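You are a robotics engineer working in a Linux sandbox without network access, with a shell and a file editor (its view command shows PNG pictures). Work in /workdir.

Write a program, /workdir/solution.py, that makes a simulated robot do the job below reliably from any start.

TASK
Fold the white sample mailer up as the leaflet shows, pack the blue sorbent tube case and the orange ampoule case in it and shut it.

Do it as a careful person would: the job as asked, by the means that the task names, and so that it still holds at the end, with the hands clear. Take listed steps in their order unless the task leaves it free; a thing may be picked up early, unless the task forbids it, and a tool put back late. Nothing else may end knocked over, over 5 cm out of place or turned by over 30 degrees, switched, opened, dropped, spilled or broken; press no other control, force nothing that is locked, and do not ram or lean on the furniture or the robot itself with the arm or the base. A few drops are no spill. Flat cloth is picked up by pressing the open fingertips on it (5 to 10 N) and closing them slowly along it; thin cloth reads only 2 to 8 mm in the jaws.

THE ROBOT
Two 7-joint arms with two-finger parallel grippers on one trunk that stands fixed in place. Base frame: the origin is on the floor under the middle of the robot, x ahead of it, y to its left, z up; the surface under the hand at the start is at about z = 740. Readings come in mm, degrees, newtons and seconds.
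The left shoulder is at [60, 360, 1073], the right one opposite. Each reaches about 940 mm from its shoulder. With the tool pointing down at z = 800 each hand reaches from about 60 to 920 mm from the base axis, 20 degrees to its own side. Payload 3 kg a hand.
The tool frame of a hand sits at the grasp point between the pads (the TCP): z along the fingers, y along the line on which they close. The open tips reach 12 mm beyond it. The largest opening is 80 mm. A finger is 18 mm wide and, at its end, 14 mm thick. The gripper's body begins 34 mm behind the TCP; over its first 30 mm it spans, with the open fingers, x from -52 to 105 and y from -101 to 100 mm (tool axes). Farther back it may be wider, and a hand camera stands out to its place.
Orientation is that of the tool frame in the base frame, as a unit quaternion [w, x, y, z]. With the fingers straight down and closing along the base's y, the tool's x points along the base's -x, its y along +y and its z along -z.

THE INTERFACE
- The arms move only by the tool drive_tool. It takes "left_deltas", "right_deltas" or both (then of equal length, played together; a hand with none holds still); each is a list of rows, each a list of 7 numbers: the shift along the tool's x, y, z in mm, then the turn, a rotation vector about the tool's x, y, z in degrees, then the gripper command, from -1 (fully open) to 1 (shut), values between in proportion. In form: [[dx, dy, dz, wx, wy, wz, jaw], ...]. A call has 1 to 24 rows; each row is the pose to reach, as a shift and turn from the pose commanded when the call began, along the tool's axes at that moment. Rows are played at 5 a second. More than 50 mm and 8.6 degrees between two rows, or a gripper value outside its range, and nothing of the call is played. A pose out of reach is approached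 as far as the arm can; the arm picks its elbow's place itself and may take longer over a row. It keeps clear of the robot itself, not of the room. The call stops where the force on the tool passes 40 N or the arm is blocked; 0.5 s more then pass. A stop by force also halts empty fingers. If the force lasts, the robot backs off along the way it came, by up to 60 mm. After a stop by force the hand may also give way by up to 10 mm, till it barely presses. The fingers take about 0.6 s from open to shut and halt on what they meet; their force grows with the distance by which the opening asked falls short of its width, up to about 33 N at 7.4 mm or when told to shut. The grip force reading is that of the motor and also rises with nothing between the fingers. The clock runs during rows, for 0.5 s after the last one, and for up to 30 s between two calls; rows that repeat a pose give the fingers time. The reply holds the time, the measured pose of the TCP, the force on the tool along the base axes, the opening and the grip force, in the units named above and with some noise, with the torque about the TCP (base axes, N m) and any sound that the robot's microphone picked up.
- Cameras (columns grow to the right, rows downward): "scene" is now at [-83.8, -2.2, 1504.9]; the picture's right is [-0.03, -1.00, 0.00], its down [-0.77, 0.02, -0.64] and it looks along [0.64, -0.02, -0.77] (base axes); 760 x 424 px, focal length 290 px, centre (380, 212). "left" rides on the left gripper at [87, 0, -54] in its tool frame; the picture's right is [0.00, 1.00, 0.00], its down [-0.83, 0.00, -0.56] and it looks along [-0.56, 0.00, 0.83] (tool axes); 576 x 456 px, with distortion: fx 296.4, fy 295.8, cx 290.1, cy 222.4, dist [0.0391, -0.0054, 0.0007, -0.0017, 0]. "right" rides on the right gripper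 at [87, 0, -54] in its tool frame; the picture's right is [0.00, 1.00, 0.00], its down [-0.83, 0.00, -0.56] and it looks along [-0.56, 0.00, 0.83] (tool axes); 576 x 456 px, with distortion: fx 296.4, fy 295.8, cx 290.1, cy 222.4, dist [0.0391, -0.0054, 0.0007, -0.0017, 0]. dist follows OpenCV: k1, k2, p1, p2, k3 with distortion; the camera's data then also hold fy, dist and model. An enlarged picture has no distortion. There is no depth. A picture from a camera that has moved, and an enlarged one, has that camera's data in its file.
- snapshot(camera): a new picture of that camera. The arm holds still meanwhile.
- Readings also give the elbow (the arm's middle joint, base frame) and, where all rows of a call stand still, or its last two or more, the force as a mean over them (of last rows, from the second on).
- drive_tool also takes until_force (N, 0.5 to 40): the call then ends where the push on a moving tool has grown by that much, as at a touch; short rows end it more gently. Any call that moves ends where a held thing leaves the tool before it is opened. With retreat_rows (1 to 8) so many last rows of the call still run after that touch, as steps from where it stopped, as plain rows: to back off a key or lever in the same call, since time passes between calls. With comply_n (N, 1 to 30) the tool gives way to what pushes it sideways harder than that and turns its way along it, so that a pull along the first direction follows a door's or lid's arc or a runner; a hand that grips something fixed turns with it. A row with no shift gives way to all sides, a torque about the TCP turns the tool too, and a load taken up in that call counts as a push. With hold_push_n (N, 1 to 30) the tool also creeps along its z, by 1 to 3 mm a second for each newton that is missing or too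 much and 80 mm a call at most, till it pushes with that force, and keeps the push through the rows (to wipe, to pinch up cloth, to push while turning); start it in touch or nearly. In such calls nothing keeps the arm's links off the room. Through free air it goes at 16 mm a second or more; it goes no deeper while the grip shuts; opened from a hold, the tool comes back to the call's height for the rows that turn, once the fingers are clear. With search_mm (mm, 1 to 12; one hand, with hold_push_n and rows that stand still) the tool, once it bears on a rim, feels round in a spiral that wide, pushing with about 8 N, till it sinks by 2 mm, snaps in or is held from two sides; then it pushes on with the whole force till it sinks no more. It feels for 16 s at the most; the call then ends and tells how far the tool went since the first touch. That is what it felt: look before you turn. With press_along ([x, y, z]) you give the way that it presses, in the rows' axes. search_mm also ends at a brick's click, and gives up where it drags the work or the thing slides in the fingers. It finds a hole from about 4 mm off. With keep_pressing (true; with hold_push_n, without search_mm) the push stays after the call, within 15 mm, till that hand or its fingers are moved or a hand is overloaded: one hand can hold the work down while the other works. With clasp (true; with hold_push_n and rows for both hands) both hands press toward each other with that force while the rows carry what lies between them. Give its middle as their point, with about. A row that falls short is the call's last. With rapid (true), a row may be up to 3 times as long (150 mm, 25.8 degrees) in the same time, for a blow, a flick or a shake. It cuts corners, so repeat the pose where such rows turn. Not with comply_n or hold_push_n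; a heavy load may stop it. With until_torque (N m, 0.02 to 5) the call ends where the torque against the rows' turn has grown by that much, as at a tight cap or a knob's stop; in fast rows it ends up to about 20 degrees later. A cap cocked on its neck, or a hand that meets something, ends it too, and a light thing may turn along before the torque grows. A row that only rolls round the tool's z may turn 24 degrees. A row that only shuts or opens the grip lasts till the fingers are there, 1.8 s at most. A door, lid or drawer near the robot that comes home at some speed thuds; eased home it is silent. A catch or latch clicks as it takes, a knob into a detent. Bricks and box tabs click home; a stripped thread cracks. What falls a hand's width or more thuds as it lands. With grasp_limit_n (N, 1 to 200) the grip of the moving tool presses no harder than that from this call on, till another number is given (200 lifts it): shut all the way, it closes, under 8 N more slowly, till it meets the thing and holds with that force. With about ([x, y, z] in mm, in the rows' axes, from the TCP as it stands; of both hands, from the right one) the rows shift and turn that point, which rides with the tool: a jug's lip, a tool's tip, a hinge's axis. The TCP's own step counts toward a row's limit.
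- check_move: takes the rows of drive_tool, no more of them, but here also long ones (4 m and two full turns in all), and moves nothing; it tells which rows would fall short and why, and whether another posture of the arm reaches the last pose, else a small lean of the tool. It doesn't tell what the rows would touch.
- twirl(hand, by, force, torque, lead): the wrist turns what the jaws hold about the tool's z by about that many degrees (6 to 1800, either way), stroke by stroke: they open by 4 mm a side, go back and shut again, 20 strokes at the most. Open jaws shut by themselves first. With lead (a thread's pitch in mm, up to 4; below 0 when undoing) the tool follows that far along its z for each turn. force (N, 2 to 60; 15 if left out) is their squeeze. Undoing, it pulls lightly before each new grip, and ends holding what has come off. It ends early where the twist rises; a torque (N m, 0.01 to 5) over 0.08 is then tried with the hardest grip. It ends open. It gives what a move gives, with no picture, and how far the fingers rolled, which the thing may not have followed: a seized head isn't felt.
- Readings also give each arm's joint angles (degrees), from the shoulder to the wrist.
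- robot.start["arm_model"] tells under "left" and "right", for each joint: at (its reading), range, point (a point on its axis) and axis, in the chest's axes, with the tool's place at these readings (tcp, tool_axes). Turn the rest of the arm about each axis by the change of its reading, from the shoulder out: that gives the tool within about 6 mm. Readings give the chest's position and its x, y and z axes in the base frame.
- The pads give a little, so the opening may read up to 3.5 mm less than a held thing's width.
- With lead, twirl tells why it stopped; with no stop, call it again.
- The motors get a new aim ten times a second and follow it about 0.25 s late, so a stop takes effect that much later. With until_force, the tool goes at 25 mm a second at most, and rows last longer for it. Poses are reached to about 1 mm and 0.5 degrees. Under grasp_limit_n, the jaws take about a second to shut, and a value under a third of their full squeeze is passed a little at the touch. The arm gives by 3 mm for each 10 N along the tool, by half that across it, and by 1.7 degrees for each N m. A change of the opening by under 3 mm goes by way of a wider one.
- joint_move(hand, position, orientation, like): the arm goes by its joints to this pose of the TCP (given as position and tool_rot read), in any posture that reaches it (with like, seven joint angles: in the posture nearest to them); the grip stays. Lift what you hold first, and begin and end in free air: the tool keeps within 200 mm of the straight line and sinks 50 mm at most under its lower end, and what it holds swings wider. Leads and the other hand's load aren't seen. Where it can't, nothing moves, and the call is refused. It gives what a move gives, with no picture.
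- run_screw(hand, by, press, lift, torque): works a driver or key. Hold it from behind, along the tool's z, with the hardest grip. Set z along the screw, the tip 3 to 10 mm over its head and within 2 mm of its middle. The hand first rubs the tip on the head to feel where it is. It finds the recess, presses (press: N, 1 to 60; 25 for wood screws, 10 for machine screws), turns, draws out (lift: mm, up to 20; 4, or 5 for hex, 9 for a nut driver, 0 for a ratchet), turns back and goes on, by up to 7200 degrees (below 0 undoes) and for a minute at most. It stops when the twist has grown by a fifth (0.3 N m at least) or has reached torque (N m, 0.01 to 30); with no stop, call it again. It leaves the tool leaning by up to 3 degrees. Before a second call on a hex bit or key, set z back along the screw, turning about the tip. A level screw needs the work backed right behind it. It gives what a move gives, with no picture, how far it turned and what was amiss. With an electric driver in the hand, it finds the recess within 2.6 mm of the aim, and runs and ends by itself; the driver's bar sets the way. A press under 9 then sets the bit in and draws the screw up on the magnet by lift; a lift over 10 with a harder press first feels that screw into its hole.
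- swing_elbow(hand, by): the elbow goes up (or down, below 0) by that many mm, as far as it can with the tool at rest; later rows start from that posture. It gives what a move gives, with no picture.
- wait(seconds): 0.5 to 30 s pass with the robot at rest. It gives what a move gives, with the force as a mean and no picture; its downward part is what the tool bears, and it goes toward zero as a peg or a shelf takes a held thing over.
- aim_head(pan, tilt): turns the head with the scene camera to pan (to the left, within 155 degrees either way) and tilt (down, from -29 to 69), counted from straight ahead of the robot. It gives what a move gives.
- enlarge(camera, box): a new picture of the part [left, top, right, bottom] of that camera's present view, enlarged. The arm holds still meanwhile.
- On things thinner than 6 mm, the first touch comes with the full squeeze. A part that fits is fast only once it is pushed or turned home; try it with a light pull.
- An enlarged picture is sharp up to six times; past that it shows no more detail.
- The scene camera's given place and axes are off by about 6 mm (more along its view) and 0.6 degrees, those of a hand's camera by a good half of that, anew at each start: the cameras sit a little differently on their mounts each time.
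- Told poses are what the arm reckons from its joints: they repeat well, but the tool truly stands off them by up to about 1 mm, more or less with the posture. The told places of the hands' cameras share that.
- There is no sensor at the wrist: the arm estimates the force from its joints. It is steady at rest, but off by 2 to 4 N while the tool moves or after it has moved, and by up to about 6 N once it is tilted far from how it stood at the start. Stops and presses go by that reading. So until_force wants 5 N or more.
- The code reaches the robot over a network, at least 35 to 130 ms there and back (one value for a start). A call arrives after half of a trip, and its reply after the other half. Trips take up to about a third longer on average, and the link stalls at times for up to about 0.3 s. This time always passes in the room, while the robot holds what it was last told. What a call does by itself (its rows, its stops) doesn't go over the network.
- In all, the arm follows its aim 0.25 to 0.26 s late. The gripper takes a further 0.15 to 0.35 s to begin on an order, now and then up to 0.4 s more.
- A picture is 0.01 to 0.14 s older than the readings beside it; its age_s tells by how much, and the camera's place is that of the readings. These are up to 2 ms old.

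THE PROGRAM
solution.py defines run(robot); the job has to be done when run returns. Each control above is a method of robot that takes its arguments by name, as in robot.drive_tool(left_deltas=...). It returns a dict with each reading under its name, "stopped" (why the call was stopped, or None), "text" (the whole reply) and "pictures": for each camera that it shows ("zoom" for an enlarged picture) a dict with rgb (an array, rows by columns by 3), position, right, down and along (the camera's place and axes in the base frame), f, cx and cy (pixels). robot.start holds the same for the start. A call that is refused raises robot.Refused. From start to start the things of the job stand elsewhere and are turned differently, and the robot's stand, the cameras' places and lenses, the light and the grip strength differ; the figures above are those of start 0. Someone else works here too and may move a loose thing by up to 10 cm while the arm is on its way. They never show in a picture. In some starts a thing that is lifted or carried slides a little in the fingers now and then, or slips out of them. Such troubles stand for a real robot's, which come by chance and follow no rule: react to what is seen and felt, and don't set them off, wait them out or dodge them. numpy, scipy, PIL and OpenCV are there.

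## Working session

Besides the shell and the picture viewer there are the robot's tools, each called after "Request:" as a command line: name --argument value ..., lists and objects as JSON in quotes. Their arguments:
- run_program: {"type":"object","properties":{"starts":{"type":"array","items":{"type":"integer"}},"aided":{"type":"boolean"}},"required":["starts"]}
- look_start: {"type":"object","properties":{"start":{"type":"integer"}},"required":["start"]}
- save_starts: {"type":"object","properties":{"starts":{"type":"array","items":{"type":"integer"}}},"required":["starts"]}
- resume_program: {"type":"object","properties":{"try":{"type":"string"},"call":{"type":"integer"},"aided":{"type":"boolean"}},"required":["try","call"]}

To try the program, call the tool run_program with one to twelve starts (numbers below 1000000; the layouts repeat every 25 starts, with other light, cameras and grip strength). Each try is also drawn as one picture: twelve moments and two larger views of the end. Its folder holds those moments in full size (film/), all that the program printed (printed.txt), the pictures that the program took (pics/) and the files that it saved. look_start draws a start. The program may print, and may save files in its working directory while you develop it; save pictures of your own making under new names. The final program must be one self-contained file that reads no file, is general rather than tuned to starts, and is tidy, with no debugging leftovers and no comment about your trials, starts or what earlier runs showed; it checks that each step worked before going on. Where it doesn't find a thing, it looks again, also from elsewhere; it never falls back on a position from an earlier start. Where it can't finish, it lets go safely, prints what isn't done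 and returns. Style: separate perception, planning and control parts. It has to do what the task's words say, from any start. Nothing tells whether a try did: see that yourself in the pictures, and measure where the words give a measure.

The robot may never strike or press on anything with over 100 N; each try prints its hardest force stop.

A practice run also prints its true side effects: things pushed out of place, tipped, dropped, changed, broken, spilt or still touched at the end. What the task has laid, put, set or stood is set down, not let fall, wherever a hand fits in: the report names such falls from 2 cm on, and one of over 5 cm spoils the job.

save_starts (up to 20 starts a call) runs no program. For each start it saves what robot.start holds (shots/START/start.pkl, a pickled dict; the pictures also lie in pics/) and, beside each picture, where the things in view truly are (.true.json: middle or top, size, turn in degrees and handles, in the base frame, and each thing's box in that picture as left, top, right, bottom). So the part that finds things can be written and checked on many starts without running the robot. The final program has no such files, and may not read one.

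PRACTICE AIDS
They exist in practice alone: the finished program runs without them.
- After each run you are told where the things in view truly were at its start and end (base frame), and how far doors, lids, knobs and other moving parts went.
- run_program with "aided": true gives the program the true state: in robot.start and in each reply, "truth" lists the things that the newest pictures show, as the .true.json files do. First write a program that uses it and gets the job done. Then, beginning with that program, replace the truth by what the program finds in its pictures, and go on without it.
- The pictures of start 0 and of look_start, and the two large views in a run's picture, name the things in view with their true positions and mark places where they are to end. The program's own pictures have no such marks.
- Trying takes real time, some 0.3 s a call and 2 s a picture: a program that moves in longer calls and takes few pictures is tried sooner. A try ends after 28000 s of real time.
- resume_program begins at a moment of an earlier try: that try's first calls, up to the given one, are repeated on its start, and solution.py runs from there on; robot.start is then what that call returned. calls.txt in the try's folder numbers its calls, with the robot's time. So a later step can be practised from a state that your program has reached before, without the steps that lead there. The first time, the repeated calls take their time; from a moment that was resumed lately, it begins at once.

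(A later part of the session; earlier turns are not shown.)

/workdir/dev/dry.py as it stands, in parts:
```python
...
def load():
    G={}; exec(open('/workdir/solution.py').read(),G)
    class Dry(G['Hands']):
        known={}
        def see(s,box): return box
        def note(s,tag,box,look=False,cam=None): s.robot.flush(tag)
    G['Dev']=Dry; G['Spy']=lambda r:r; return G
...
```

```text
truly, at the end (base frame, mm): white sample mailer middle [602.0, -292.0, 741.0], turned -176.0 degrees; blue sorbent tube case middle [604.0, 18.0, 752.0], turned -43.0 degrees; white sample mailer inside top [602.0, -296.0, 743.0], turned -176.0 degrees; orange ampoule case middle [546.0, -43.0, 752.0], turned -43.0 degrees; white sample mailer right lid wing middle [509.0, -464.0, 742.0], turned to 0.0 degrees (shut 90.0, open 0.0); white sample mailer right back ear middle [494.0, -381.0, 742.0], turned to 0.0 degrees (shut 90.0, open 0.0); white sample mailer right inner wall middle [414.0, -304.0, 742.0], turned to -0.0 degrees (shut 90.0, open 0.0); white sample mailer right wall top middle [446.0, -302.0, 742.0], turned to -0.0 degrees (shut 90.0, open 0.0); white sample mailer lid middle [613.0, -457.0, 742.0], turned to 0.0 degrees (shut 90.0, open 0.0); white sample mailer right outer wall middle [479.0, -300.0, 742.0], turned to 0.1 degrees (shut 90.0, open 0.0); white sample mailer tuck flap middle [618.0, -535.0, 742.0], turned to -0.0 degrees (shut 90.0, open 0.0); white sample mailer back wall middle [607.0, -375.0, 741.0], turned to -0.0 degrees (shut 90.0, open 0.0); white sample mailer right front ear middle [483.0, -217.0, 742.0], turned to 0.0 degrees (shut 90.0, open 0.0); white sample mailer left lid wing middle [716.0, -450.0, 742.0], turned to 0.1 degrees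 (shut 90.0, open 0.0); white sample mailer left back ear middle [721.0, -366.0, 742.0], turned to 0.1 degrees (shut 90.0, open 0.0); white sample mailer front wall middle [597.0, -209.0, 742.0], turned to 1.2 degrees (shut 90.0, open 0.0)
truly, parts that move: white sample mailer right inner wall turns from 90 (shut) to 0 (open) degrees: -0 at the start, -0 to -0 on the way, -0 at the end; white sample mailer right wall top turns from 90 (shut) to 0 (open) degrees: -0 at the start, -0 to -0 on the way, -0 at the end; white sample mailer right outer wall turns from 90 (shut) to 0 (open) degrees: -0 at the start, -0 to 0.4 on the way, 0.1 at the end; white sample mailer right front ear turns from 90 (shut) to 0 (open) degrees: -0 at the start, -0 to -0 on the way, 0 at the end; white sample mailer right back ear turns from 90 (shut) to 0 (open) degrees: 0 at the start, 0 to 0 on the way, 0 at the end; white sample mailer front wall turns from 90 (shut) to 0 (open) degrees: 0 at the start, 0 to 13 on the way, 1.2 at the end; white sample mailer right lid wing turns from 90 (shut) to 0 (open) degrees: 0 at the start, 0 to 0 on the way, 0 at the end; white sample mailer back wall turns from 90 (shut) to 0 (open) degrees: -0 at the start, -0 to -0 on the way, -0 at the end
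front wall: the left arm was stopped: stopped in row 2 (right hand): the force on the tool passed its limit at 40 N (the readings are from after the s
front wall: the left arm was stopped: out of reach
front wall: the right arm was stopped: stopped in row 5 (right hand): the force on the tool passed its limit at 48 N (the readings are from after the 
TROUBLE the front wall is not done
real 197

start 13: the program ran to its end; ended at 508 s after 212 calls; force stops 2, the hardest at 40 N; side effects: none; picture: runs/046_start13/film.png
truly, at the start (base frame, mm): white sample mailer middle [537.0, -208.0, 741.0], turned -105.0 degrees; blue sorbent tube case middle [835.0, 170.0, 752.0], turned -98.0 degrees; white sample mailer inside top [541.0, -209.0, 743.0], turned -105.0 degrees; orange ampoule case middle [752.0, 182.0, 752.0], turned -98.0 degrees; white sample mailer right front ear middle [428.0, -297.0, 741.0], turned to -0.0 degrees (shut 90.0, open 0.0); white sample mailer front wall middle [456.0, -187.0, 741.0], turned to 0.0 degrees (shut 90.0, open 0.0); white sample mailer right outer wall middle [506.0, -327.0, 741.0], turned to -0.0 degrees (shut 90.0, open 0.0); white sample mailer right wall top middle [497.0, -359.0, 741.0], turned to 0.0 degrees (shut 90.0, open 0.0); white sample mailer right inner wall middle [489.0, -390.0, 741.0], turned to 0.0 degrees (shut 90.0, open 0.0); white sample mailer right back ear middle [587.0, -339.0, 741.0], turned to 0.0 degrees (shut 90.0, open 0.0); white sample mailer back wall middle [618.0, -229.0, 741.0], turned to -0.0 degrees (shut 90.0, open 0.0); white sample mailer left front ear middle [486.0, -77.0, 741.0], turned to -0.0 degrees (shut 90.0, open 0.0); grey post tray middle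 [794.0, 176.0, 744.0], turned -98.0 degrees; white sample mailer left outer wall middle [568.0, -89.0, 741.0], turned to -0.0 degrees (shut 90.0, open 0.0); white sample mailer left inner wall middle [585.0, -26.0, 741.0], turned to 0.0 degrees (shut 90.0, open 0.0); white sample mailer left back ear middle [645.0, -119.0, 741.0], turned to 0.0 degrees (shut 90.0, open 0.0)
truly, at the end (base frame, mm): white sample mailer middle [601.0, -183.0, 741.0], turned -90.0 degrees; blue sorbent tube case middle [835.0, 170.0, 752.0], turned -98.0 degrees; white sample mailer inside top [605.0, -183.0, 743.0], turned -90.0 degrees; orange ampoule case middle [752.0, 182.0, 752.0], turned -98.0 degrees; white sample mailer right front ear middle [543.0, -296.0, 769.0], turned to -0.7 degrees (shut 90.0, open 0.0); white sample mailer right inner wall middle [600.0, -371.0, 742.0], turned to 0.4 degrees (shut 90.0, open 0.0); white sample mailer right wall top middle [600.0, -338.0, 742.0], turned to -0.5 degrees (shut 90.0, open 0.0); white sample mailer right lid wing middle [694.0, -286.0, 846.0], turned to 0.1 degrees (shut 90.0, open 0.0); white sample mailer right outer wall middle [600.0, -306.0, 742.0], turned to 0.2 degrees (shut 90.0, open 0.0); white sample mailer right back ear middle [670.0, -296.0, 766.0], turned to -15.0 degrees (shut 90.0, open 0.0); white sample mailer front wall middle [543.0, -183.0, 771.0], turned to 83.6 degrees (shut 90.0, open 0.0); white sample mailer tuck flap middle [721.0, -183.0, 919.0], turned to 0.7 degrees (shut 90.0, open 0.0); white sample mailer lid middle [694.0, -183.0, 846.0], turned to -0.1 degrees (shut 90.0, open 0.0)
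truly, parts that move: white sample mailer right front ear turns from 90 (shut) to 0 (open) degrees: -0 at the start, -10 to -0 on the way, -0.7 at the end; white sample mailer front wall turns from 90 (shut) to 0 (open) degrees: 0 at the start, 0 to 141.2 on the way, 83.6 at the end; white sample mailer right outer wall turns from 90 (shut) to 0 (open) degrees: -0 at the start, -0.1 to 0.9 on the way, 0.2 at the end; white sample mailer right wall top turns from 90 (shut) to 0 (open) degrees: 0 at the start, -0.6 to 0 on the way, -0.5 at the end; white sample mailer right inner wall turns from 90 (shut) to 0 (open) degrees: 0 at the start, 0 to 0.7 on the way, 0.4 at the end; white sample mailer right back ear turns from 90 (shut) to 0 (open) degrees: 0 at the start, -31.1 to 0.3 on the way, -15 at the end; white sample mailer back wall turns from 90 (shut) to 0 (open) degrees: -0 at the start, -0 to 148.9 on the way, 69.5 at the end; white sample mailer left front ear turns from 90 (shut) to 0 (open) degrees: -0 at the start, -10 to 148.7 on the way, 88.1 at the end
back wall: the left arm was stopped: stopped in row 5 (left hand): the force on the tool passed its limit at 40 N (the readings are from after the sto
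back wall: the right arm was stopped: stopped in row 4 (left hand): the force on the tool passed its limit at 40 N (the readings are from after the st
left ears: the left arm was stopped: out of reach
left ears: the left arm was stopped: out of reach
left ears: the left arm was stopped: out of reach
TROUBLE the left ears is not done
real 815

start 16: the program ran to its end; ended at 527 s after 219 calls; force stops 2, the hardest at 40 N; side effects: none; picture: runs/046_start16/film.png
truly, at the start (base frame, mm): white sample mailer middle [607.0, -187.0, 741.0], turned 161.0 degrees; blue sorbent tube case middle [688.0, 91.0, 752.0], turned -83.0 degrees; white sample mailer inside top [605.0, -191.0, 743.0], turned 161.0 degrees; orange ampoule case middle [604.0, 81.0, 752.0], turned -83.0 degrees; white sample mailer right lid wing middle [455.0, -311.0, 741.0], turned to 0.0 degrees (shut 90.0, open 0.0); white sample mailer right back ear middle [473.0, -228.0, 741.0], turned to 0.0 degrees (shut 90.0, open 0.0); white sample mailer lid middle [553.0, -343.0, 741.0], turned to -0.0 degrees (shut 90.0, open 0.0); white sample mailer tuck flap middle [528.0, -417.0, 741.0], turned to -0.0 degrees (shut 90.0, open 0.0); white sample mailer back wall middle [580.0, -266.0, 741.0], turned to -0.0 degrees (shut 90.0, open 0.0); white sample mailer right outer wall middle [490.0, -147.0, 741.0], turned to -0.0 degrees (shut 90.0, open 0.0); white sample mailer right wall top middle [459.0, -137.0, 741.0], turned to 0.0 degrees (shut 90.0, open 0.0); white sample mailer right inner wall middle [429.0, -126.0, 741.0], turned to 0.0 degrees (shut 90.0, open 0.0); white sample mailer left lid wing middle [651.0, -377.0, 741.0], turned to 0.0 degrees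 (shut 90.0, open 0.0); grey post tray middle [646.0, 86.0, 744.0], turned -83.0 degrees; white sample mailer left back ear middle [688.0, -301.0, 741.0], turned to 0.0 degrees (shut 90.0, open 0.0); white sample mailer right front ear middle [526.0, -72.0, 741.0], turned to -0.0 degrees (shut 90.0, open 0.0)
truly, at the end (base frame, mm): white sample mailer middle [603.0, -242.0, 741.0], turned -90.0 degrees; blue sorbent tube case middle [688.0, 91.0, 752.0], turned -83.0 degrees; white sample mailer inside top [607.0, -242.0, 743.0], turned -90.0 degrees; orange ampoule case middle [604.0, 81.0, 752.0], turned -83.0 degrees; white sample mailer right front ear middle [545.0, -356.0, 769.0], turned to -0.6 degrees (shut 90.0, open 0.0); white sample mailer right inner wall middle [602.0, -431.0, 742.0], turned to 0.4 degrees (shut 90.0, open 0.0); white sample mailer right wall top middle [602.0, -398.0, 742.0], turned to -0.5 degrees (shut 90.0, open 0.0); white sample mailer right lid wing middle [698.0, -346.0, 845.0], turned to 0.1 degrees (shut 90.0, open 0.0); white sample mailer right outer wall middle [602.0, -365.0, 742.0], turned to 0.3 degrees (shut 90.0, open 0.0); white sample mailer front wall middle [546.0, -242.0, 771.0], turned to 84.6 degrees (shut 90.0, open 0.0); white sample mailer right back ear middle [672.0, -356.0, 766.0], turned to -13.1 degrees (shut 90.0, open 0.0); white sample mailer tuck flap middle [727.0, -243.0, 918.0], turned to 0.7 degrees (shut 90.0, open 0.0); white sample mailer lid middle [698.0, -243.0, 845.0], turned to 0.1 degrees (shut 90.0, open 0.0); white sample mailer back wall middle [668.0, -243.0, 769.0], turned to 68.1 degrees (shut 90.0, open 0.0); grey post tray middle [646.0, 86.0, 744.0], turned -83.0 degrees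; white sample mailer left front ear middle [570.0, -152.0, 772.0], turned to 88.3 degrees (shut 90.0, open 0.0)
truly, parts that move: white sample mailer right lid wing turns from 90 (shut) to 0 (open) degrees: 0 at the start, 0 to 0.2 on the way, 0.1 at the end; white sample mailer right back ear turns from 90 (shut) to 0 (open) degrees: 0 at the start, -27.8 to 0.2 on the way, -13.1 at the end; white sample mailer lid turns from 90 (shut) to 0 (open) degrees: -0 at the start, -0 to 11.9 on the way, 0.1 at the end; white sample mailer tuck flap turns from 90 (shut) to 0 (open) degrees: -0 at the start, -0.1 to 3.3 on the way, 0.7 at the end; white sample mailer back wall turns from 90 (shut) to 0 (open) degrees: -0 at the start, -0 to 147.7 on the way, 68.1 at the end; white sample mailer right outer wall turns from 90 (shut) to 0 (open) degrees: -0 at the start, -0.1 to 0.4 on the way, 0.3 at the end; white sample mailer right wall top turns from 90 (shut) to 0 (open) degrees: 0 at the start, -0.6 to 0 on the way, -0.5 at the end; white sample mailer right inner wall turns from 90 (shut) to 0 (open) degrees: 0 at the start, 0 to 0.7 on the way, 0.4 at the end
back wall: the right arm was stopped: stopped in row 4 (left hand): the force on the tool passed its limit at 40 N (the readings are from after the st
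back wall: the right arm was stopped: stopped in row 3 (left hand): the force on the tool passed its limit at 40 N (the readings are from after the st
left ears: the left arm was stopped: out of reach
left ears: the left arm was stopped: out of reach
left ears: the left arm was stopped: out of reach
TROUBLE the left ears is not done
real 908

start 21: the program ran to its end; ended at 494 s after 207 calls; force stops 1, the hardest at 40 N; side effects: none; picture: runs/046_start21/film.png
truly, at the start (base frame, mm): white sample mailer middle [697.0, -268.0, 741.0], turned 148.0 degrees; blue sorbent tube case middle [807.0, 69.0, 752.0], turned -114.0 degrees; white sample mailer inside top [695.0, -272.0, 743.0], turned 148.0 degrees; orange ampoule case middle [730.0, 103.0, 752.0], turned -114.0 degrees; white sample mailer lid middle [608.0, -408.0, 741.0], turned to -0.0 degrees (shut 90.0, open 0.0); white sample mailer right lid wing middle [520.0, -353.0, 741.0], turned to 0.0 degrees (shut 90.0, open 0.0); white sample mailer tuck flap middle [566.0, -474.0, 741.0], turned to -0.0 degrees (shut 90.0, open 0.0); white sample mailer back wall middle [652.0, -339.0, 741.0], turned to -0.0 degrees (shut 90.0, open 0.0); white sample mailer right back ear middle [557.0, -277.0, 741.0], turned to 0.0 degrees (shut 90.0, open 0.0); white sample mailer left lid wing middle [695.0, -464.0, 741.0], turned to 0.0 degrees (shut 90.0, open 0.0); white sample mailer left back ear middle [749.0, -399.0, 741.0], turned to 0.0 degrees (shut 90.0, open 0.0); white sample mailer right outer wall middle [593.0, -203.0, 741.0], turned to -0.0 degrees (shut 90.0, open 0.0); white sample mailer right wall top middle [565.0, -185.0, 741.0], turned to 0.0 degrees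 (shut 90.0, open 0.0); grey post tray middle [769.0, 86.0, 744.0], turned -114.0 degrees; white sample mailer right inner wall middle [538.0, -168.0, 741.0], turned to 0.0 degrees (shut 90.0, open 0.0); white sample mailer left outer wall middle [801.0, -334.0, 741.0], turned to -0.0 degrees (shut 90.0, open 0.0)
truly, at the end (base frame, mm): white sample mailer middle [602.0, -202.0, 741.0], turned -90.0 degrees; blue sorbent tube case middle [807.0, 69.0, 752.0], turned -114.0 degrees; white sample mailer inside top [606.0, -202.0, 743.0], turned -90.0 degrees; orange ampoule case middle [730.0, 103.0, 752.0], turned -114.0 degrees; white sample mailer right front ear middle [544.0, -316.0, 769.0], turned to -0.6 degrees (shut 90.0, open 0.0); white sample mailer right inner wall middle [602.0, -390.0, 742.0], turned to 0.4 degrees (shut 90.0, open 0.0); white sample mailer right wall top middle [602.0, -358.0, 742.0], turned to -0.4 degrees (shut 90.0, open 0.0); white sample mailer right lid wing middle [693.0, -306.0, 847.0], turned to 0.1 degrees (shut 90.0, open 0.0); white sample mailer right outer wall middle [602.0, -325.0, 742.0], turned to 0.2 degrees (shut 90.0, open 0.0); white sample mailer right back ear middle [671.0, -315.0, 766.0], turned to -15.1 degrees (shut 90.0, open 0.0); white sample mailer front wall middle [544.0, -202.0, 771.0], turned to 83.6 degrees (shut 90.0, open 0.0); white sample mailer tuck flap middle [718.0, -202.0, 921.0], turned to 0.7 degrees (shut 90.0, open 0.0); white sample mailer lid middle [692.0, -202.0, 847.0], turned to 0.1 degrees (shut 90.0, open 0.0)
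truly, parts that move: white sample mailer lid turns from 90 (shut) to 0 (open) degrees: -0 at the start, -0 to 12.9 on the way, 0.1 at the end; white sample mailer right lid wing turns from 90 (shut) to 0 (open) degrees: 0 at the start, 0 to 0.1 on the way, 0.1 at the end; white sample mailer tuck flap turns from 90 (shut) to 0 (open) degrees: -0 at the start, -0 to 3.8 on the way, 0.7 at the end; white sample mailer back wall turns from 90 (shut) to 0 (open) degrees: -0 at the start, -0 to 148.8 on the way, 70.7 at the end; white sample mailer right back ear turns from 90 (shut) to 0 (open) degrees: 0 at the start, -31 to 0.1 on the way, -15.1 at the end; white sample mailer left lid wing turns from 90 (shut) to 0 (open) degrees: 0 at the start, -0.3 to 0.1 on the way, -0.3 at the end; white sample mailer left back ear turns from 90 (shut) to 0 (open) degrees: 0 at the start, -31 to 151.3 on the way, 83.5 at the end; white sample mailer right outer wall turns from 90 (shut) to 0 (open) degrees: -0 at the start, -0.2 to 0.3 on the way, 0.2 at the end
back wall: the right arm was stopped: stopped in row 3 (left hand): the force on the tool passed its limit at 40 N (the readings are from after the st
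left ears: the left arm was stopped: out of reach
left ears: the left arm was stopped: out of reach
left ears: the left arm was stopped: out of reach
TROUBLE the left ears is not done
real 797

start 24: the program ran to its end; ended at 507 s after 208 calls; force stops 1, the hardest at 40 N; side effects: none; picture: runs/046_start24/film.png
truly, at the start (base frame, mm): white sample mailer middle [602.0, -186.0, 741.0], turned -57.0 degrees; blue sorbent tube case middle [643.0, 133.0, 752.0], turned 152.0 degrees; white sample mailer inside top [606.0, -183.0, 743.0], turned -57.0 degrees; orange ampoule case middle [683.0, 207.0, 752.0], turned 152.0 degrees; white sample mailer front wall middle [533.0, -231.0, 741.0], turned to 0.0 degrees (shut 90.0, open 0.0); white sample mailer right front ear middle [596.0, -326.0, 741.0], turned to -0.0 degrees (shut 90.0, open 0.0); white sample mailer right outer wall middle [670.0, -288.0, 741.0], turned to -0.0 degrees (shut 90.0, open 0.0); white sample mailer right wall top middle [688.0, -316.0, 741.0], turned to 0.0 degrees (shut 90.0, open 0.0); white sample mailer right inner wall middle [706.0, -343.0, 741.0], turned to 0.0 degrees (shut 90.0, open 0.0); white sample mailer left front ear middle [471.0, -136.0, 741.0], turned to -0.0 degrees (shut 90.0, open 0.0); white sample mailer back wall middle [672.0, -140.0, 741.0], turned to -0.0 degrees (shut 90.0, open 0.0); white sample mailer right back ear middle [733.0, -235.0, 741.0], turned to 0.0 degrees (shut 90.0, open 0.0); grey post tray middle [663.0, 170.0, 744.0], turned 152.0 degrees; white sample mailer left outer wall middle [535.0, -83.0, 741.0], turned to -0.0 degrees (shut 90.0, open 0.0); white sample mailer left wall top middle [517.0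, -55.0, 741.0], turned to 0.0 degrees (shut 90.0, open 0.0); white sample mailer left back ear middle [608.0, -46.0, 741.0], turned to 0.0 degrees (shut 90.0, open 0.0)
truly, at the end (base frame, mm): white sample mailer middle [600.0, -182.0, 741.0], turned -91.0 degrees; blue sorbent tube case middle [643.0, 133.0, 752.0], turned 152.0 degrees; white sample mailer inside top [604.0, -182.0, 743.0], turned -91.0 degrees; orange ampoule case middle [683.0, 207.0, 752.0], turned 152.0 degrees; white sample mailer right front ear middle [541.0, -295.0, 769.0], turned to -0.7 degrees (shut 90.0, open 0.0); white sample mailer right inner wall middle [598.0, -370.0, 742.0], turned to 0.3 degrees (shut 90.0, open 0.0); white sample mailer right wall top middle [599.0, -338.0, 742.0], turned to -0.4 degrees (shut 90.0, open 0.0); white sample mailer right lid wing middle [689.0, -286.0, 847.0], turned to 0.1 degrees (shut 90.0, open 0.0); white sample mailer right outer wall middle [599.0, -305.0, 742.0], turned to 0.2 degrees (shut 90.0, open 0.0); white sample mailer right back ear middle [669.0, -295.0, 766.0], turned to -16.8 degrees (shut 90.0, open 0.0); grey post tray middle [663.0, 170.0, 744.0], turned 152.0 degrees; white sample mailer front wall middle [543.0, -181.0, 771.0], turned to 83.3 degrees (shut 90.0, open 0.0); white sample mailer tuck flap middle [715.0, -183.0, 921.0], turned to 0.7 degrees (shut 90.0, open 0.0); white sample mailer lid middle [690.0, -183.0, 847.0], turned to 0.1 degrees (shut 90.0, open 0.0)
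truly, parts that move: white sample mailer front wall turns from 90 (shut) to 0 (open) degrees: 0 at the start, 0 to 140.7 on the way, 83.3 at the end; white sample mailer right front ear turns from 90 (shut) to 0 (open) degrees: -0 at the start, -8.8 to 0.1 on the way, -0.7 at the end; white sample mailer right outer wall turns from 90 (shut) to 0 (open) degrees: -0 at the start, -0.1 to 0.7 on the way, 0.2 at the end; white sample mailer right wall top turns from 90 (shut) to 0 (open) degrees: 0 at the start, -0.6 to 0 on the way, -0.4 at the end; white sample mailer right inner wall turns from 90 (shut) to 0 (open) degrees: 0 at the start, 0 to 0.7 on the way, 0.3 at the end; white sample mailer left front ear turns from 90 (shut) to 0 (open) degrees: -0 at the start, -8.8 to 149.3 on the way, 88.1 at the end; white sample mailer back wall turns from 90 (shut) to 0 (open) degrees: -0 at the start, -0 to 149.7 on the way, 71.1 at the end; white sample mailer right back ear turns from 90 (shut) to 0 (open) degrees: 0 at the start, -34.7 to 0.3 on the way, -16.8 at the end
back wall: the right arm was stopped: stopped in row 3 (left hand): the force on the tool passed its limit at 40 N (the readings are from after the st
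left ears: the left arm was stopped: out of reach
left ears: the left arm was stopped: out of reach
left ears: the left arm was stopped: out of reach
TROUBLE the left ears is not done
real 862
```

```bash
cd /workdir; cat dev/lg.py; cat runs/046_start0/notes.txt | cut -c1-170 | head -60
```

```text
import sys,glob,pickle,numpy as np
np.set_printoptions(precision=1,suppress=True,linewidth=200)
exec(open('/workdir/src/a_base.py').read())
d=glob.glob(f'/workdir/runs/{sys.argv[1]}*')[0]; D=pickle.load(open(d+'/log.pkl','rb')); a,b=int(sys.argv[2]),int(sys.argv[3])
for r in D['log']:
    if a<=r['n']<=b:
        S=[s for s in D['shots'] if s['n']<r['n'] and 'true' in s]; B=Frame(*S[-1]['true']) if S else Frame(0,0,0)
        t=''
        for h in HANDS:
            w,x,y,z=r[h+'_tool_rot']; R=Rotation.from_quat([x,y,z,w]).as_matrix(); p=np.array(r[h+'_position'])
            if p[2]<1030: t+=f" {h[0]}{B.local(p+12*R[:,2])} F{np.array(r[h+'_force'])@B.R} g{r[h+'_finger_gap']:.1f}"+(f" q{np.round(r[h+'_joint angles']).astype(int)}" if len(sys.argv)>4 else '')
        print(r['n'],f"{r['t']:.0f}",t,'STOP' if r['stopped'] else '')
[0] go
[16] cal [ 0.9 -1.2] 0.2
[17] shift right [ 546. -134.  -93.] [ 620. -180. -190.] 1005.0
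[25] drift [ 7.5  5.  26.4] front wall
[25] shift right [ 612. -184. -164.] [ 620. -180. -190.] 3.0
[33] drift [ 1.6  5.4 10.7] front wall
[56] drift [-2.1  2.7 -0.2] front wall check
[56] t=120 front wall ok F22 
[86] t=211 back wall ok F21 rbe=-15 B=88
[86] shift left [ 621. -186. -179.] [ 600. -180.  -90.] 1001.0
[122] > left hand out of reach, approached as far as the arm can: row 12 (row 12: the arm would meet the other arm; sh
[153] > left hand out of reach, approached as far as the arm can: row 12 (row 12: the arm would meet the other arm; sh
[184] > left hand out of reach, approached as far as the arm can: row 12 (row 12: the arm would meet the other arm; sh
```

```bash
cd /workdir; cat > dev/sm.py <<'EOF'
import sys,glob,pickle,re
for d in sorted(glob.glob(f'/workdir/runs/{sys.argv[1]}_*'),key=lambda s:int(s.split('start')[-1])):
    if len(sys.argv)>2 and d.split('start')[-1] not in sys.argv[2:]: continue
    D=pickle.load(open(d+'/log.pkl','rb')); print('==',d.split('/')[-1]); seen=set()
    for r in D['log']:
        for l in r['text'].split('\n'):
            if 'out of reach' in l or l.startswith('stopped'):
                k=l[:80]
                if k in seen: continue
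                seen.add(k); print(' ',r['n'],r['tag'],':',re.sub(r'\(the readings.*','',l).replace('approached as far as the arm can','').replace('the force on the tool passed its limit','force')[:260])
EOF
python3 dev/sm.py 046
```

```text
== 046_start0
  122 left ears : left hand out of reach, : row 12 (row 12: the arm would meet the other arm; short by 4.0 mm and 1.0 degrees)
== 046_start1
  120 left ears : left hand out of reach, : row 12 (row 12: the arm would meet the other arm; short by 3.0 mm and 1.0 degrees)
== 046_start2
  118 left ears : left hand out of reach, : row 12 (row 12: the arm would meet the other arm; short by 5.0 mm and 1.0 degrees)
== 046_start3
  22 front wall : stopped in row 4 (right hand): force at 40 N 
  31 front wall : stopped in row 17 (right hand): force at 40 N 
  133 left ears : left hand out of reach, : row 12 (row 12: the arm would meet the other arm; short by 8.0 mm and 1.0 degrees)
== 046_start6
  23 front wall : stopped in row 8 (right hand): force at 40 N 
  335 packing : stopped in row 3 (left hand): the force on the tool changed by as much as was asked; the commanded pose now lies on the row's line, as far along as the tool got
== 046_start7
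  23 front wall : stopped in row 12 (right hand): force at 40 N 
== 046_start9
  23 front wall : stopped in row 7 (right hand): force at 40 N 
  32 front wall : stopped in row 6 (right hand): force at 40 N 
  144 back wall : stopped in row 4 (left hand): force at 40 N 
  346 left side wall : left hand out of reach, : row 1 (row 1: the arm would meet the other arm; short by 7.0 mm and 0.0 degrees)
== 046_start11
  38 front wall : stopped in row 2 (right hand): force at 40 N 
  52 front wall : left hand out of reach, : row 16 (row 16: the arm would meet the other arm; short by 9.0 mm and 1.0 degrees)
  63 front wall : stopped in row 5 (right hand): force at 48 N 
== 046_start13
  53 back wall : stopped in row 5 (left hand): force at 40 N 
  69 back wall : stopped in row 4 (left hand): force at 40 N 
  143 left ears : left hand out of reach, : row 12 (row 12: the arm would meet the other arm; short by 4.0 mm and 1.0 degrees)
== 046_start16
  55 back wall : stopped in row 4 (left hand): force at 40 N 
  75 back wall : stopped in row 3 (left hand): force at 40 N 
  147 left ears : left hand out of reach, : row 12 (row 12: the arm would meet the other arm; short by 9.0 mm and 1.0 degrees)
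== 046_start21
  65 back wall : stopped in row 3 (left hand): force at 40 N 
  138 left ears : left hand out of reach, : row 12 (row 12: the arm would meet the other arm; short by 6.0 mm and 1.0 degrees)
== 046_start24
  65 back wall : stopped in row 3 (left hand): force at 40 N 
  139 left ears : left hand out of reach, : row 12 (row 12: the arm would meet the other arm; short by 4.0 mm and 1.0 degrees)
```

```bash
cd /workdir; python3 dev/lg.py 046_start0 17 33 q; python3 dev/lg.py 046_start0 100 123 q
```

```text
18 33  r[550.4 -57.   63.4] F[-1.1 -0.3  1. ] g44.0 q[ 14  39  25 105 -39  64 -24] 
20 36  r[-77.8   0.3  16. ] F[-0.8 -0.4  3.8] g44.0 q[ 16  44  23 103 -42  60 -22] 
21 38  r[-77.7   0.5   5.5] F[ 0.  -2.3  9.9] g44.1 q[ 16  46  22 102 -42  60 -22] 
22 42  r[ 48.8 155.3   6.3] F[-5.5  0.9 11.6] g43.8 q[ 1 61 16 70 -5 74 24] 
23 44  r[ 51.1 153.8  13.7] F[ 0.   1.1 -0.4] g44.0 q[ 1 60 16 71 -5 74 24] 
24 48  
26 52  r[-77.7   0.   64.6] F[-1.   0.1  0.8] g44.0 q[  8  56  14  69 -10  81   6] 
28 54  r[-77.1   0.3  15.5] F[-0.4  0.1  2.4] g44.0 q[  9  61  13  68 -11  78   6] 
29 56  r[-78.9   0.4   4.8] F[0.7 1.3 7.5] g44.0 q[  9  62  13  67 -11  77   6] 
30 58  r[-80.6  31.9   6.5] F[-3.3 -3.1  8.8] g43.5 q[ 4 61 12 70 -1 74 22] 
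31 59  r[-78.4  33.5  13.9] F[-1.   1.4  0. ] g44.0 q[ 3 60 14 71 -3 74 23] 
32 64  
101 247  r[ 60.1 -55.4  34.1] F[ 0.3  1.8 -2.1] g38.0 q[  15   25   -2  135   56   24 -130] 
102 249  r[ 60.2 -55.4  34.2] F[ 0.6  2.4 -1.9] g2.8 q[  15   25   -2  135   56   24 -130] 
103 250  r[ 60.1 -54.6  34. ] F[-1.4  1.2  2.9] g2.8 q[  15   25   -2  134   56   24 -129] 
105 253  l[-109.4  -80.7   34.6] F[-0.7  0.9  0.4] g0.0 q[ 21  39  21 115  -3  18  39] r[ 59.6 -56.1  34. ] F[-1.  -0.4  4.5] g2.8 q[  15   25   -2  134   56   24 -129] 
106 257  l[-72.6 -27.2  28.9] F[-3.4 -0.1 -0.4] g0.0 q[23 48 19 99 -4 26 39] r[ 60.4 -55.9  33.9] F[0.4 0.6 5.9] g2.8 q[  17   25   -3  134   57   24 -130] 
107 266  l[-72.6 -27.2  29. ] F[-3.2  0.9  0.1] g0.0 q[23 48 19 99 -4 26 39] r[ 60.4 -55.9  33.9] F[ 2.7 -0.8  5. ] g2.8 q[  17   25   -3  134   57   24 -130] 
108 268  l[-114.7  -28.2   79.1] F[0.  0.9 1.1] g0.0 q[ 18  38  22 108  -2  27  35] r[ 60.4 -55.9  33.9] F[ 3.4 -0.4  4.6] g2.8 q[  17   25   -3  134   57   24 -130] 
109 269  l[-89.6 -22.   81.3] F[ 1.  -0.6  0.4] g50.0 q[ 31  42  12  94 -11  45  48] r[ 60.  -55.9  33.9] F[1.5 1.1 4.8] g2.8 q[  17   25   -3  134   57   24 -130] 
110 272  l[-90.  -22.   35.9] F[ 1.4  0.6 -0.2] g50.0 q[ 30  47  12  92 -13  42  49] r[ 60.  -55.9  33.9] F[-0.1  1.6  5.2] g2.8 q[  17   25   -3  134   57   24 -130] 
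111 274  l[-89.8 -22.3  36. ] F[2.6 1.  0.2] g2.6 q[ 31  47  12  92 -13  42  49] r[ 59.9 -55.9  33.8] F[-0.7  1.5  4.4] g2.8 q[  17   25   -3  134   57   24 -130] 
112 276  l[-89.8 -22.3  36.1] F[ 0.4  1.3 -1. ] g29.6 q[ 31  47  12  92 -13  42  49] r[ 60.  -55.9  33.8] F[0.7 0.9 3.1] g2.8 q[  17   25   -3  134   57   24 -130] 
113 276  l[-90.2 -22.   80.4] F[ 1.   0.2 -0.3] g29.6 q[ 30  42  13  94 -12  45  48] r[ 60.  -55.9  33.8] F[0.8 1.1 2.5] g2.8 q[  17   25   -3  134   57   24 -130] 
114 278  l[-199.4  -20.9  127.7] F[-0.5  0.  -1. ] g29.6 q[ 21  28  13 111  -9  42  39] r[ 60.  -55.9  33.8] F[1.1 0.7 2.7] g2.8 q[  17   25   -3  134   57   24 -130] 
115 282  l[-153.4   47.4   46.4] F[ 0.1 -0.4  1.4] g79.9 q[ -3  53  38 101  79  18  35] r[ 59.9 -56.   33.8] F[0.5 1.1 4.5] g2.8 q[  17   25   -3  134   57   24 -130] 
116 284  l[-108.7   46.4   34.9] F[-1.2 -0.5  1.9] g79.9 q[ 2 57 37 95 79 16 37] r[ 60.  -56.   33.8] F[1.  1.8 4.3] g2.8 q[  17   25   -3  134   57   24 -130] 
117 288  l[-124.6   14.9   29.3] F[-1.5  0.   1.6] g47.6 q[  1  54  34 101  71  24  44] r[ 60.4 -56.2  33.8] F[ 0.4 -1.   4.6] g2.8 q[  17   25   -3  134   57   24 -130] 
118 289  l[-184.9   15.7   39. ] F[-1.7 -0.6  0.7] g47.6 q[ -5  49  33 108  71  28  42] r[ 60.3 -56.2  33.8] F[1.4 0.1 4.9] g2.8 q[  17   25   -3  134   57   24 -130] 
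119 290  l[-190.9  -19.9  132.7] F[-0.9  1.2  0.7] g47.6 q[ -9  32  38 120  74  31  47] r[ 60.2 -56.2  33.8] F[-0.2  0.2  4.4] g2.8 q[  17   25   -3  134   57   24 -130] 
120 295  l[-194.9    0.7   92.1] F[-0.5  2.6  1.1] g0.0 q[ 54  34 -28 120 -57  -4  92] r[ 60.1 -56.2  33.8] F[-0.2  1.   2.8] g2.8 q[  17   25   -3  134   57   24 -130] 
121 298  l[-134.6   50.5   41.6] F[-0.3  1.8  0.9] g0.0 q[ 45  47 -16 102 -49   2  86] r[ 60.1 -56.2  33.8] F[0.5 1.4 3.1] g2.8 q[  17   25   -3  134   57   24 -130] 
122 301  l[-75.2  24.1  36.2] F[-1.7  0.   1.4] g0.0 q[ 36  50   5  90 -33  31  76] r[ 60.3 -56.1  33.7] F[0.8 0.5 3.7] g2.8 q[  17   25   -3  134   57   24 -130] 
123 303  l[-75.   25.1  36.3] F[-2.7  0.7  0.6] g29.9 q[ 36  50   5  90 -32  31  76] r[ 60.3 -56.1  33.7] F[-0.4  0.6  3.9] g2.8 q[  17   25   -3  134   57   24 -130] 
```

```bash
cd /workdir; python3 dev/lg.py 046_start24 55 66 q; echo; python3 dev/lg.py 046_start16 48 56 q; echo;  python3 dev/lg.py 046_start13 48 54 q; echo; python3 dev/lg.py 046_start11 30 39 q; python3 - <<'EOF'
import pickle
D=pickle.load(open('/workdir/runs/046_start24/log.pkl','rb'))
for r in D['log']:
    if r['n']==65: print(r['text'])
EOF
```

```text
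55 121  l[ 0.1 -0.7 14.4] F[ 0.5 -0.9  0.5] g80.1 q[ 26  65  24  69 -12  41 -54] 
56 123  l[-1.5 -0.4  5.2] F[ 3.3 -4.5 16.6] g80.1 q[ 26  67  23  68 -12  41 -54] 
58 127  l[-1.  -0.9  5.2] F[ 5.3 -5.7 18.9] g80.1 q[ 26  67  23  68 -12  41 -54] r[ -1.1 288.3  12.7] F[ 0.9 -1.2  1.1] g40.0 q[-14  32   2 127  -3  21  84] 
59 129  l[-1.  -0.9  5.2] F[ 4.  -4.8 18.2] g80.1 q[ 26  67  23  68 -12  41 -54] r[ -0.4 288.1   0.8] F[ 0.5 -0.8  3.4] g40.0 q[-14  33   2 126  -3  20  84] 
60 130  l[-1.  -0.9  5.2] F[ 3.9 -4.6 18. ] g80.1 q[ 26  67  23  68 -12  41 -54] r[ -0.5 279.6   0.8] F[0.2 5.2 4.6] g40.0 q[-12  33   2 126  -3  20  85] 
61 131  l[-1.  -0.9  5.2] F[ 3.7 -4.7 18. ] g80.1 q[ 26  67  23  68 -12  41 -54] r[ -0.5 279.5   0.8] F[0.3 7.5 4.6] g40.0 q[-12  33   1 126  -3  20  86] 
62 133  l[-1.1 -0.9  5.2] F[ 4.2 -4.9 18.6] g80.1 q[ 26  67  23  68 -12  41 -54] r[ -0.5 279.2   4.7] F[-1.7  5.2  0.4] g40.3 q[-13  32   2 131  -2  11  85] 
63 134  l[-1.1 -1.   5.2] F[ 3.4 -4.3 17.9] g80.1 q[ 26  67  23  68 -12  41 -54] r[  0.1 278.2   4. ] F[-0.   7.1  1.3] g39.8 q[-12  32   1 131  -2  11  87] 
64 134  l[-1.2 -1.   5.2] F[ 3.6 -5.5 17.7] g80.1 q[ 26  67  23  68 -12  41 -54] r[  0.7 279.7   4. ] F[0.6 2.5 2.8] g40.0 q[-11  32   1 131   0  11  89] 
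65 136  l[-0.9  0.3  5.9] F[-0.1 -2.   5.1] g80.1 q[ 26  67  23  68 -12  41 -54] r[  1.4 279.8   2.4] F[-1.1 -0.4  2.4] g40.0 q[-17  33   5 129   2  16  85] STOP
66 137  l[-1.6 -1.   5.7] F[ 0.7 -1.5  3.4] g79.9 q[ 26  67  23  68 -12  41 -54] r[  1.1 278.6   2.6] F[ 0.1 -1.2  0.6] g40.0 q[-17  33   5 129   2  16  85] 

48 101  l[-0.5 -1.1  5. ] F[ 5.7 -1.4 18.5] g80.1 q[ 25  68  28  66 -16  45 -64] r[ -0.  287.9  12.9] F[ 0.7 -1.2  0.3] g40.0 q[-13  25   0 142  -1  14  94] 
49 102  l[-0.6 -1.2  5. ] F[ 4.7 -1.8 18.2] g80.1 q[ 25  68  28  66 -16  45 -64] r[ -0.3 287.8   0.6] F[-0.1 -1.6 -0.3] g40.0 q[-13  27   0 141  -1  12  94] 
50 104  l[-0.6 -1.2  5. ] F[ 5.  -1.9 18.3] g80.1 q[ 25  68  28  66 -16  45 -64] r[ -0.2 280.    0.7] F[-1.5  4.  -0.4] g40.1 q[-12  27   0 141  -1  12  95] 
51 105  l[-0.6 -1.2  5. ] F[ 4.5 -2.1 18. ] g80.1 q[ 25  68  28  66 -16  45 -64] r[ -0.4 279.8   0.3] F[0.3 7.  0.7] g40.0 q[-12  27   0 140  -1  12  96] 
52 106  l[-0.7 -1.3  5. ] F[ 4.6 -1.6 17.5] g80.1 q[ 25  68  28  66 -16  45 -64] r[ -0.5 279.7   5.4] F[-0.8  4.7 -0.8] g40.1 q[-10  26  -1 144  -1   3  96] 
53 108  l[-1.1 -1.4  5.3] F[ 5.8 -2.4 17.5] g80.1 q[ 24  68  28  66 -16  45 -64] r[  0.1 278.2   4.8] F[0.2 8.8 0. ] g40.0 q[ -9  26  -2 144   0   3  98] 
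54 108  l[-1.1 -1.6  5.3] F[ 4.  -3.1 17.7] g80.1 q[ 24  68  27  66 -16  45 -64] r[  0.3 279.3   4.8] F[ 1.2  7.  -0.1] g40.1 q[ -9  26  -2 144   1   3 100] 
55 110  l[-1.1  1.6  6.2] F[0.9 3.  0.4] g80.1 q[ 24  68  28  66 -16  45 -64] r[  1.2 278.3   4.7] F[0.9 4.1 0.2] g40.0 q[-34  28  20 141  14  12  81] STOP
56 111  l[-1.3 -2.   5.4] F[ 1.2 -0.   0.5] g80.1 q[ 24  68  28  66 -16  45 -64] r[  1.2 275.9   4.8] F[-0.2  0.7  0.1] g40.0 q[-34  28  19 141  14  12  81] 

48 104  
50 109  l[ 0.2 -1.4 62. ] F[ 1.  -1.5 -0.4] g80.0 q[ 25  60  24  72 -11  44 -53] 
52 112  l[ 0.1 -1.9 13.9] F[ 0.1 -0.2 -1.4] g80.0 q[ 26  65  23  69 -12  41 -54] 
53 113  l[-1.1 -1.2  5.7] F[ 0.3 -1.7  0.5] g80.0 q[ 26  66  23  68 -12  41 -54] STOP
54 115  l[-1.  -1.   5.7] F[ 0.2 -1.5  0.5] g80.0 q[ 26  66  23  68 -12  41 -54] 

31 56  l[   1.7 -130.9   12. ] F[0.1 1.1 0.2] g40.0 q[ 35  59  12  73 -14  48 -32] r[-0.9  2.2  5.9] F[ 6.1 -1.3 24. ] g79.7 q[ -15   36   19  124   22   24 -113] 
32 57  l[   1.6 -131.4    0.7] F[-0.3  0.4  0.8] g40.0 q[ 36  61  12  73 -14  48 -32] r[-1.   2.2  5.9] F[ 6.7 -0.9 25. ] g79.7 q[ -15   36   19  124   22   24 -113] 
33 58  l[   1.5 -123.     0.8] F[ 1.3 -6.9  2.6] g40.1 q[ 36  62  12  70 -14  50 -32] r[-1.   2.2  5.9] F[ 6.  -0.8 24.5] g79.7 q[ -15   36   19  124   22   24 -113] 
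34 60  l[   1.5 -122.4    4.1] F[-1.6 -6.4  0.9] g40.1 q[ 35  66  15  63 -11  58 -36] r[-1.3  2.6  5.9] F[ 3.9  1.8 23.9] g79.9 q[ -15   36   19  124   22   24 -114] 
35 61  l[   0.6 -121.4    4.3] F[-0.3 -8.5  1.9] g40.0 q[ 34  66  15  62 -12  58 -38] r[-1.3  2.8  6.1] F[ 3.8  2.2 23.8] g79.9 q[ -15   36   19  124   22   24 -114] 
36 62  l[   0.4 -122.6    4.1] F[-1.  -5.8  0.7] g40.0 q[ 34  66  16  62 -12  58 -41] r[-1.3  2.8  6.1] F[ 4.1  2.2 24.5] g79.9 q[ -15   36   19  124   22   24 -114] 
37 63  l[  -0.3 -117.5    6.1] F[ -2.1 -10.6  -0.1] g40.1 q[ 24  59  23  85  -9  26 -45] r[-1.7  3.3  6. ] F[ 3.   2.5 23.4] g79.9 q[ -15   36   19  124   22   24 -114] 
38 64  l[   0.9 -114.9    5.8] F[-0.8  1.4  0.7] g40.0 q[ 27  58  19  85  -2  26 -49] r[-2.5  4.1  6.3] F[1.7 4.7 7.9] g79.9 q[ -15   36   19  124   22   24 -113] STOP
39 66  l[  -0.8 -116.9    5.8] F[-1.2  0.2  1.2] g40.0 q[ 27  58  19  85  -2  26 -49] r[-2.5  4.   6.3] F[1.7 2.1 3.8] g79.9 q[ -15   36   19  124   22   24 -113] 
t: 135.6
left_position: [623.9, -178.7, 757.5]
left_tool_rot: [0.086, 0.743, 0.657, -0.097]
left_force: [0.3, 2.0, 5.1]
left_ft_torque: [-0.12, -0.12, 0.05]
left_finger_gap: 80.1
left_grip_force: 0.2
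left_joint angles: [26.0, 66.6, 23.3, 67.8, -12.2, 40.9, -53.8]
left_elbow: [333.0, 190.0, 1129.1]
right_position: [587.9, -459.7, 754.4]
right_tool_rot: [-0.001, 0.762, 0.646, 0.037]
right_force: [1.1, 0.3, 2.4]
right_ft_torque: [-0.16, 0.09, 0.02]
right_finger_gap: 40.0
right_grip_force: 0.0
right_joint angles: [-16.7, 32.6, 5.3, 128.8, 1.8, 16.2, 85.3]
right_elbow: [292.1, -422.0, 1294.9]
right joints allow a turn about the tool's z of: [70.0, -340.0]
chest position: [-0.1, -1.0, 1073.0]
chest axes: [[1.0, -0.0002, -0.0001], [0.0002, 1.0, 0.0009], [0.0001, -0.0009, 1.0]]
head pan, tilt: [-8.0, 48.0]
stops so far: 1, the hardest at 40 N
stopped in row 3 (left hand): the force on the tool passed its limit at 40 N (the readings are from after the stop); the commanded pose is now the measured one
```

```bash
cd /workdir; head -12 runs/045_start0/notes.txt | cut -c1-150; for s in 1 2 3 6 7 9 11 13 16 21 24; do echo "== $s"; grep -E "shift|drift" runs/046_start$s/notes.txt | head -9 | cut -c1-110 | tr -s ' ' | tr '\n' ';'; echo; done; cat dev/arm.py | head -70
```

```text
== 1
[19] shift right [ 599. -113. -38.] [ 620. -180. -190.] 1005.0;[30] drift [ 1.5 -2.3 3.9] front wall;[84] shift left [ 622. -178. 174.] [ 600. -180. 270.] 1001.0;
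== 2
[19] shift right [ 743. -148. 135.] [ 700. -100. 180.] 965.0;[29] drift [-0.8 -1.7 -3.3] front wall;[82] drift [-0.7 -3.8 1.4] back wall check;[82] shift left [704. -96. 178.] [ 600. -180. 270.] 1001.0;
== 3
[17] shift right [ 459. -218. -77.] [ 600. -200. -190.] 1005.0;[26] drift [-0.2 6.3 -1.9] front wall;[26] shift right [ 465. -216. -79.] [ 600. -200. -190.] 1005.0;[35] drift [ 5.4 83. -65.5] front wall;[35] shift right [ 548. -206. -145.] [ 600. -200. -190.] 10.0;[97] drift [-0.5 -3.3 0.9] back wall check;[97] shift left [ 602. -197. 172.] [ 560. -160. 270.] 1001.0;
== 6
[18] shift right [ 611. -169. -94.] [ 646. -256. -118.] 1004.0;[27] drift [ 49.1 27.1 -10.6] front wall;[27] shift right [ 635. -220. -104.] [ 660. -140. -180.] 1004.0;[36] drift [ 1.1 -3. 3.5] front wall;[89] shift left [ 662. -138. -176.] [ 600. -200. -90.] 1002.0;[346] drift [ 0.5 2.9 -0.5] packing;
== 7
[18] shift right [ 647. -219. -127.] [ 700. -120. -180.] 1003.0;[28] drift [-104.7 -17.8 -51.1] front wall;[82] drift [-0.7 -3.1 1.2] back wall check;[82] shift left [ 700. -124. -177.] [ 680. -182. -134.] 1001.0;[94] shift left [ 680. -183. -134.] [ 600. -180. -90.] 1956.0;
== 9
[18] shift right [ 589. -195. -106.] [ 680. -100. -170.] 988.0;[27] drift [-35.9 18.1 -16.9] front wall;[27] shift right [ 616. -165. -123.] [ 680. -100. -170.] 988.0;[36] drift [-26.9 6.2 -11.7] front wall;[36] shift right [ 636. -146. -134.] [ 680. -100. -170.] 109.0;[44] drift [ 1.4 -3.3 4. ] front wall;[44] shift right [ 678. -97. -166.] [ 680. -100. -170.] 16.0;[54] shift right [ 681. -99. -168.] [ 680. -100. -170.] 8.0;[64] shift right [ 681. -100. -169.] [ 680. -100. -170.] 6.0;
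== 11
[17] shift right [ 608. -311. -167.] [ 600. -280. -180.] 2.0;[25] drift [0.2 7.6 3.7] front wall;[46] drift [-2. 4. -0.] front wall;
== 13
[17] shift right [ 537. -208. -105.] [ 620. -180. -190.] 1005.0;[77] drift [-1.9 -7.7 -0.3] back wall;[107] shift left [ 628. -175. 173.] [ 600. -180. 270.] 1001.0;
== 16
[62] drift [-1.8 -5.4 -0.4] back wall;[82] drift [-1.8 -7.2 -0.7] back wall;[112] shift right [ 619. -178. 161.] [ 600. -240. 270.] 1001.0;
== 21
[18] shift right [ 697. -268. 148.] [ 620. -180. 170.] 839.0;[28] drift [-2.6 4.3 -0. ] front wall;[72] drift [-1.7 -5.4 -0.2] back wall;[102] shift left [ 628. -180. 170.] [ 600. -200. 270.] 1002.0;
== 24
[18] shift right [ 602. -186. -57.] [ 620. -180. -190.] 1005.0;[28] drift [ 1. -1.2 3.6] front wall;[52] drift [-2.7 1.8 -0.3] front wall check;[72] drift [-0.9 -4.3 -0.3] back wall;[103] shift left [ 626. -176. 174.] [ 600. -180. 270.] 1001.0;
import pickle,sys
exec(open('/workdir/dev/lib.py').read())
S0=pickle.load(open('/workdir/shots/0/start.pkl','rb'))
class Arm:
    def __init__(s,h,S=S0):
        m=S['arm_model'][h]; s.h=h; s.at=A(*m['at']); s.lim=np.array(m['range']); s.pt=np.array(m['point'])+S['chest position']; s.ax=np.array([unit(a) for a in m['axis']])
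        s.tcp=np.array(m['tcp'])+S['chest position']; s.R=np.array(m['tool_axes']).T
    def fk(s,q):
        R=np.eye(3); t=np.zeros(3); P=[];Ax=[]
        for p,a,d in zip(s.pt,s.ax,np.radians(q-s.at)):
            P.append(R@p+t); Ax.append(R@a)
            r=cv2.Rodrigues(a*d)[0]; t=t+R@(p-r@p); R=R@r
        return R@s.tcp+t,R@s.R,np.array(P),np.array(Ax)
    def ik(s,p,R,q,it=60,w=0.02):
        q=np.array(q,float); mid=s.lim.mean(1); span=s.lim[:,1]-s.lim[:,0]
        for i in range(it):
            t,Rt,P,Ax=s.fk(q); e=np.r_[(p-t)/300,cv2.Rodrigues(R@Rt.T)[0].ravel()]
            Jm=np.r_[np.cross(Ax,t-P).T/300,Ax.T]
            Ji=Jm.T@np.linalg.inv(Jm@Jm.T+1e-4*np.eye(6))
            x=(q-mid)/span*2
            gq=np.sign(x)*np.maximum(np.abs(x)-0.8,0)*2; gq[2]+=np.radians(q[2])*0.5
            dq=Ji@e-(np.eye(7)-Ji@Jm)@gq*(i<it-4)
            dq*=min(1,0.3/np.abs(dq).max())
            q=np.clip(q+np.degrees(dq),s.lim[:,0]+2,s.lim[:,1]-2)
        t,Rt,P,Ax=s.fk(q)
        return q,np.linalg.norm(p-t)+3*np.degrees(np.linalg.norm(cv2.Rodrigues(R@Rt.T)[0])),P
if __name__=='__main__':
    a=Arm('right')
    for y in (-100,-200,-300):
      for x in (350,500):
        q=a.at
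        for al in (120,90,60,30,0):
            c=A(x,y,741); d=A(-np.cos(np.radians(al)),0,np.sin(np.radians(al)))
            R=frame(-d,np.cross(-d,-Y)); p=c+d*45
            q,e,P=a.ik(p,R,q); 
            if al in(120,0): print(x,y,al,R[:,0],q,round(e,1),'elbow',P[3],'wrist',P[5])head: cannot open 'runs/045_start0/notes.txt' for reading: No such file or directory
```

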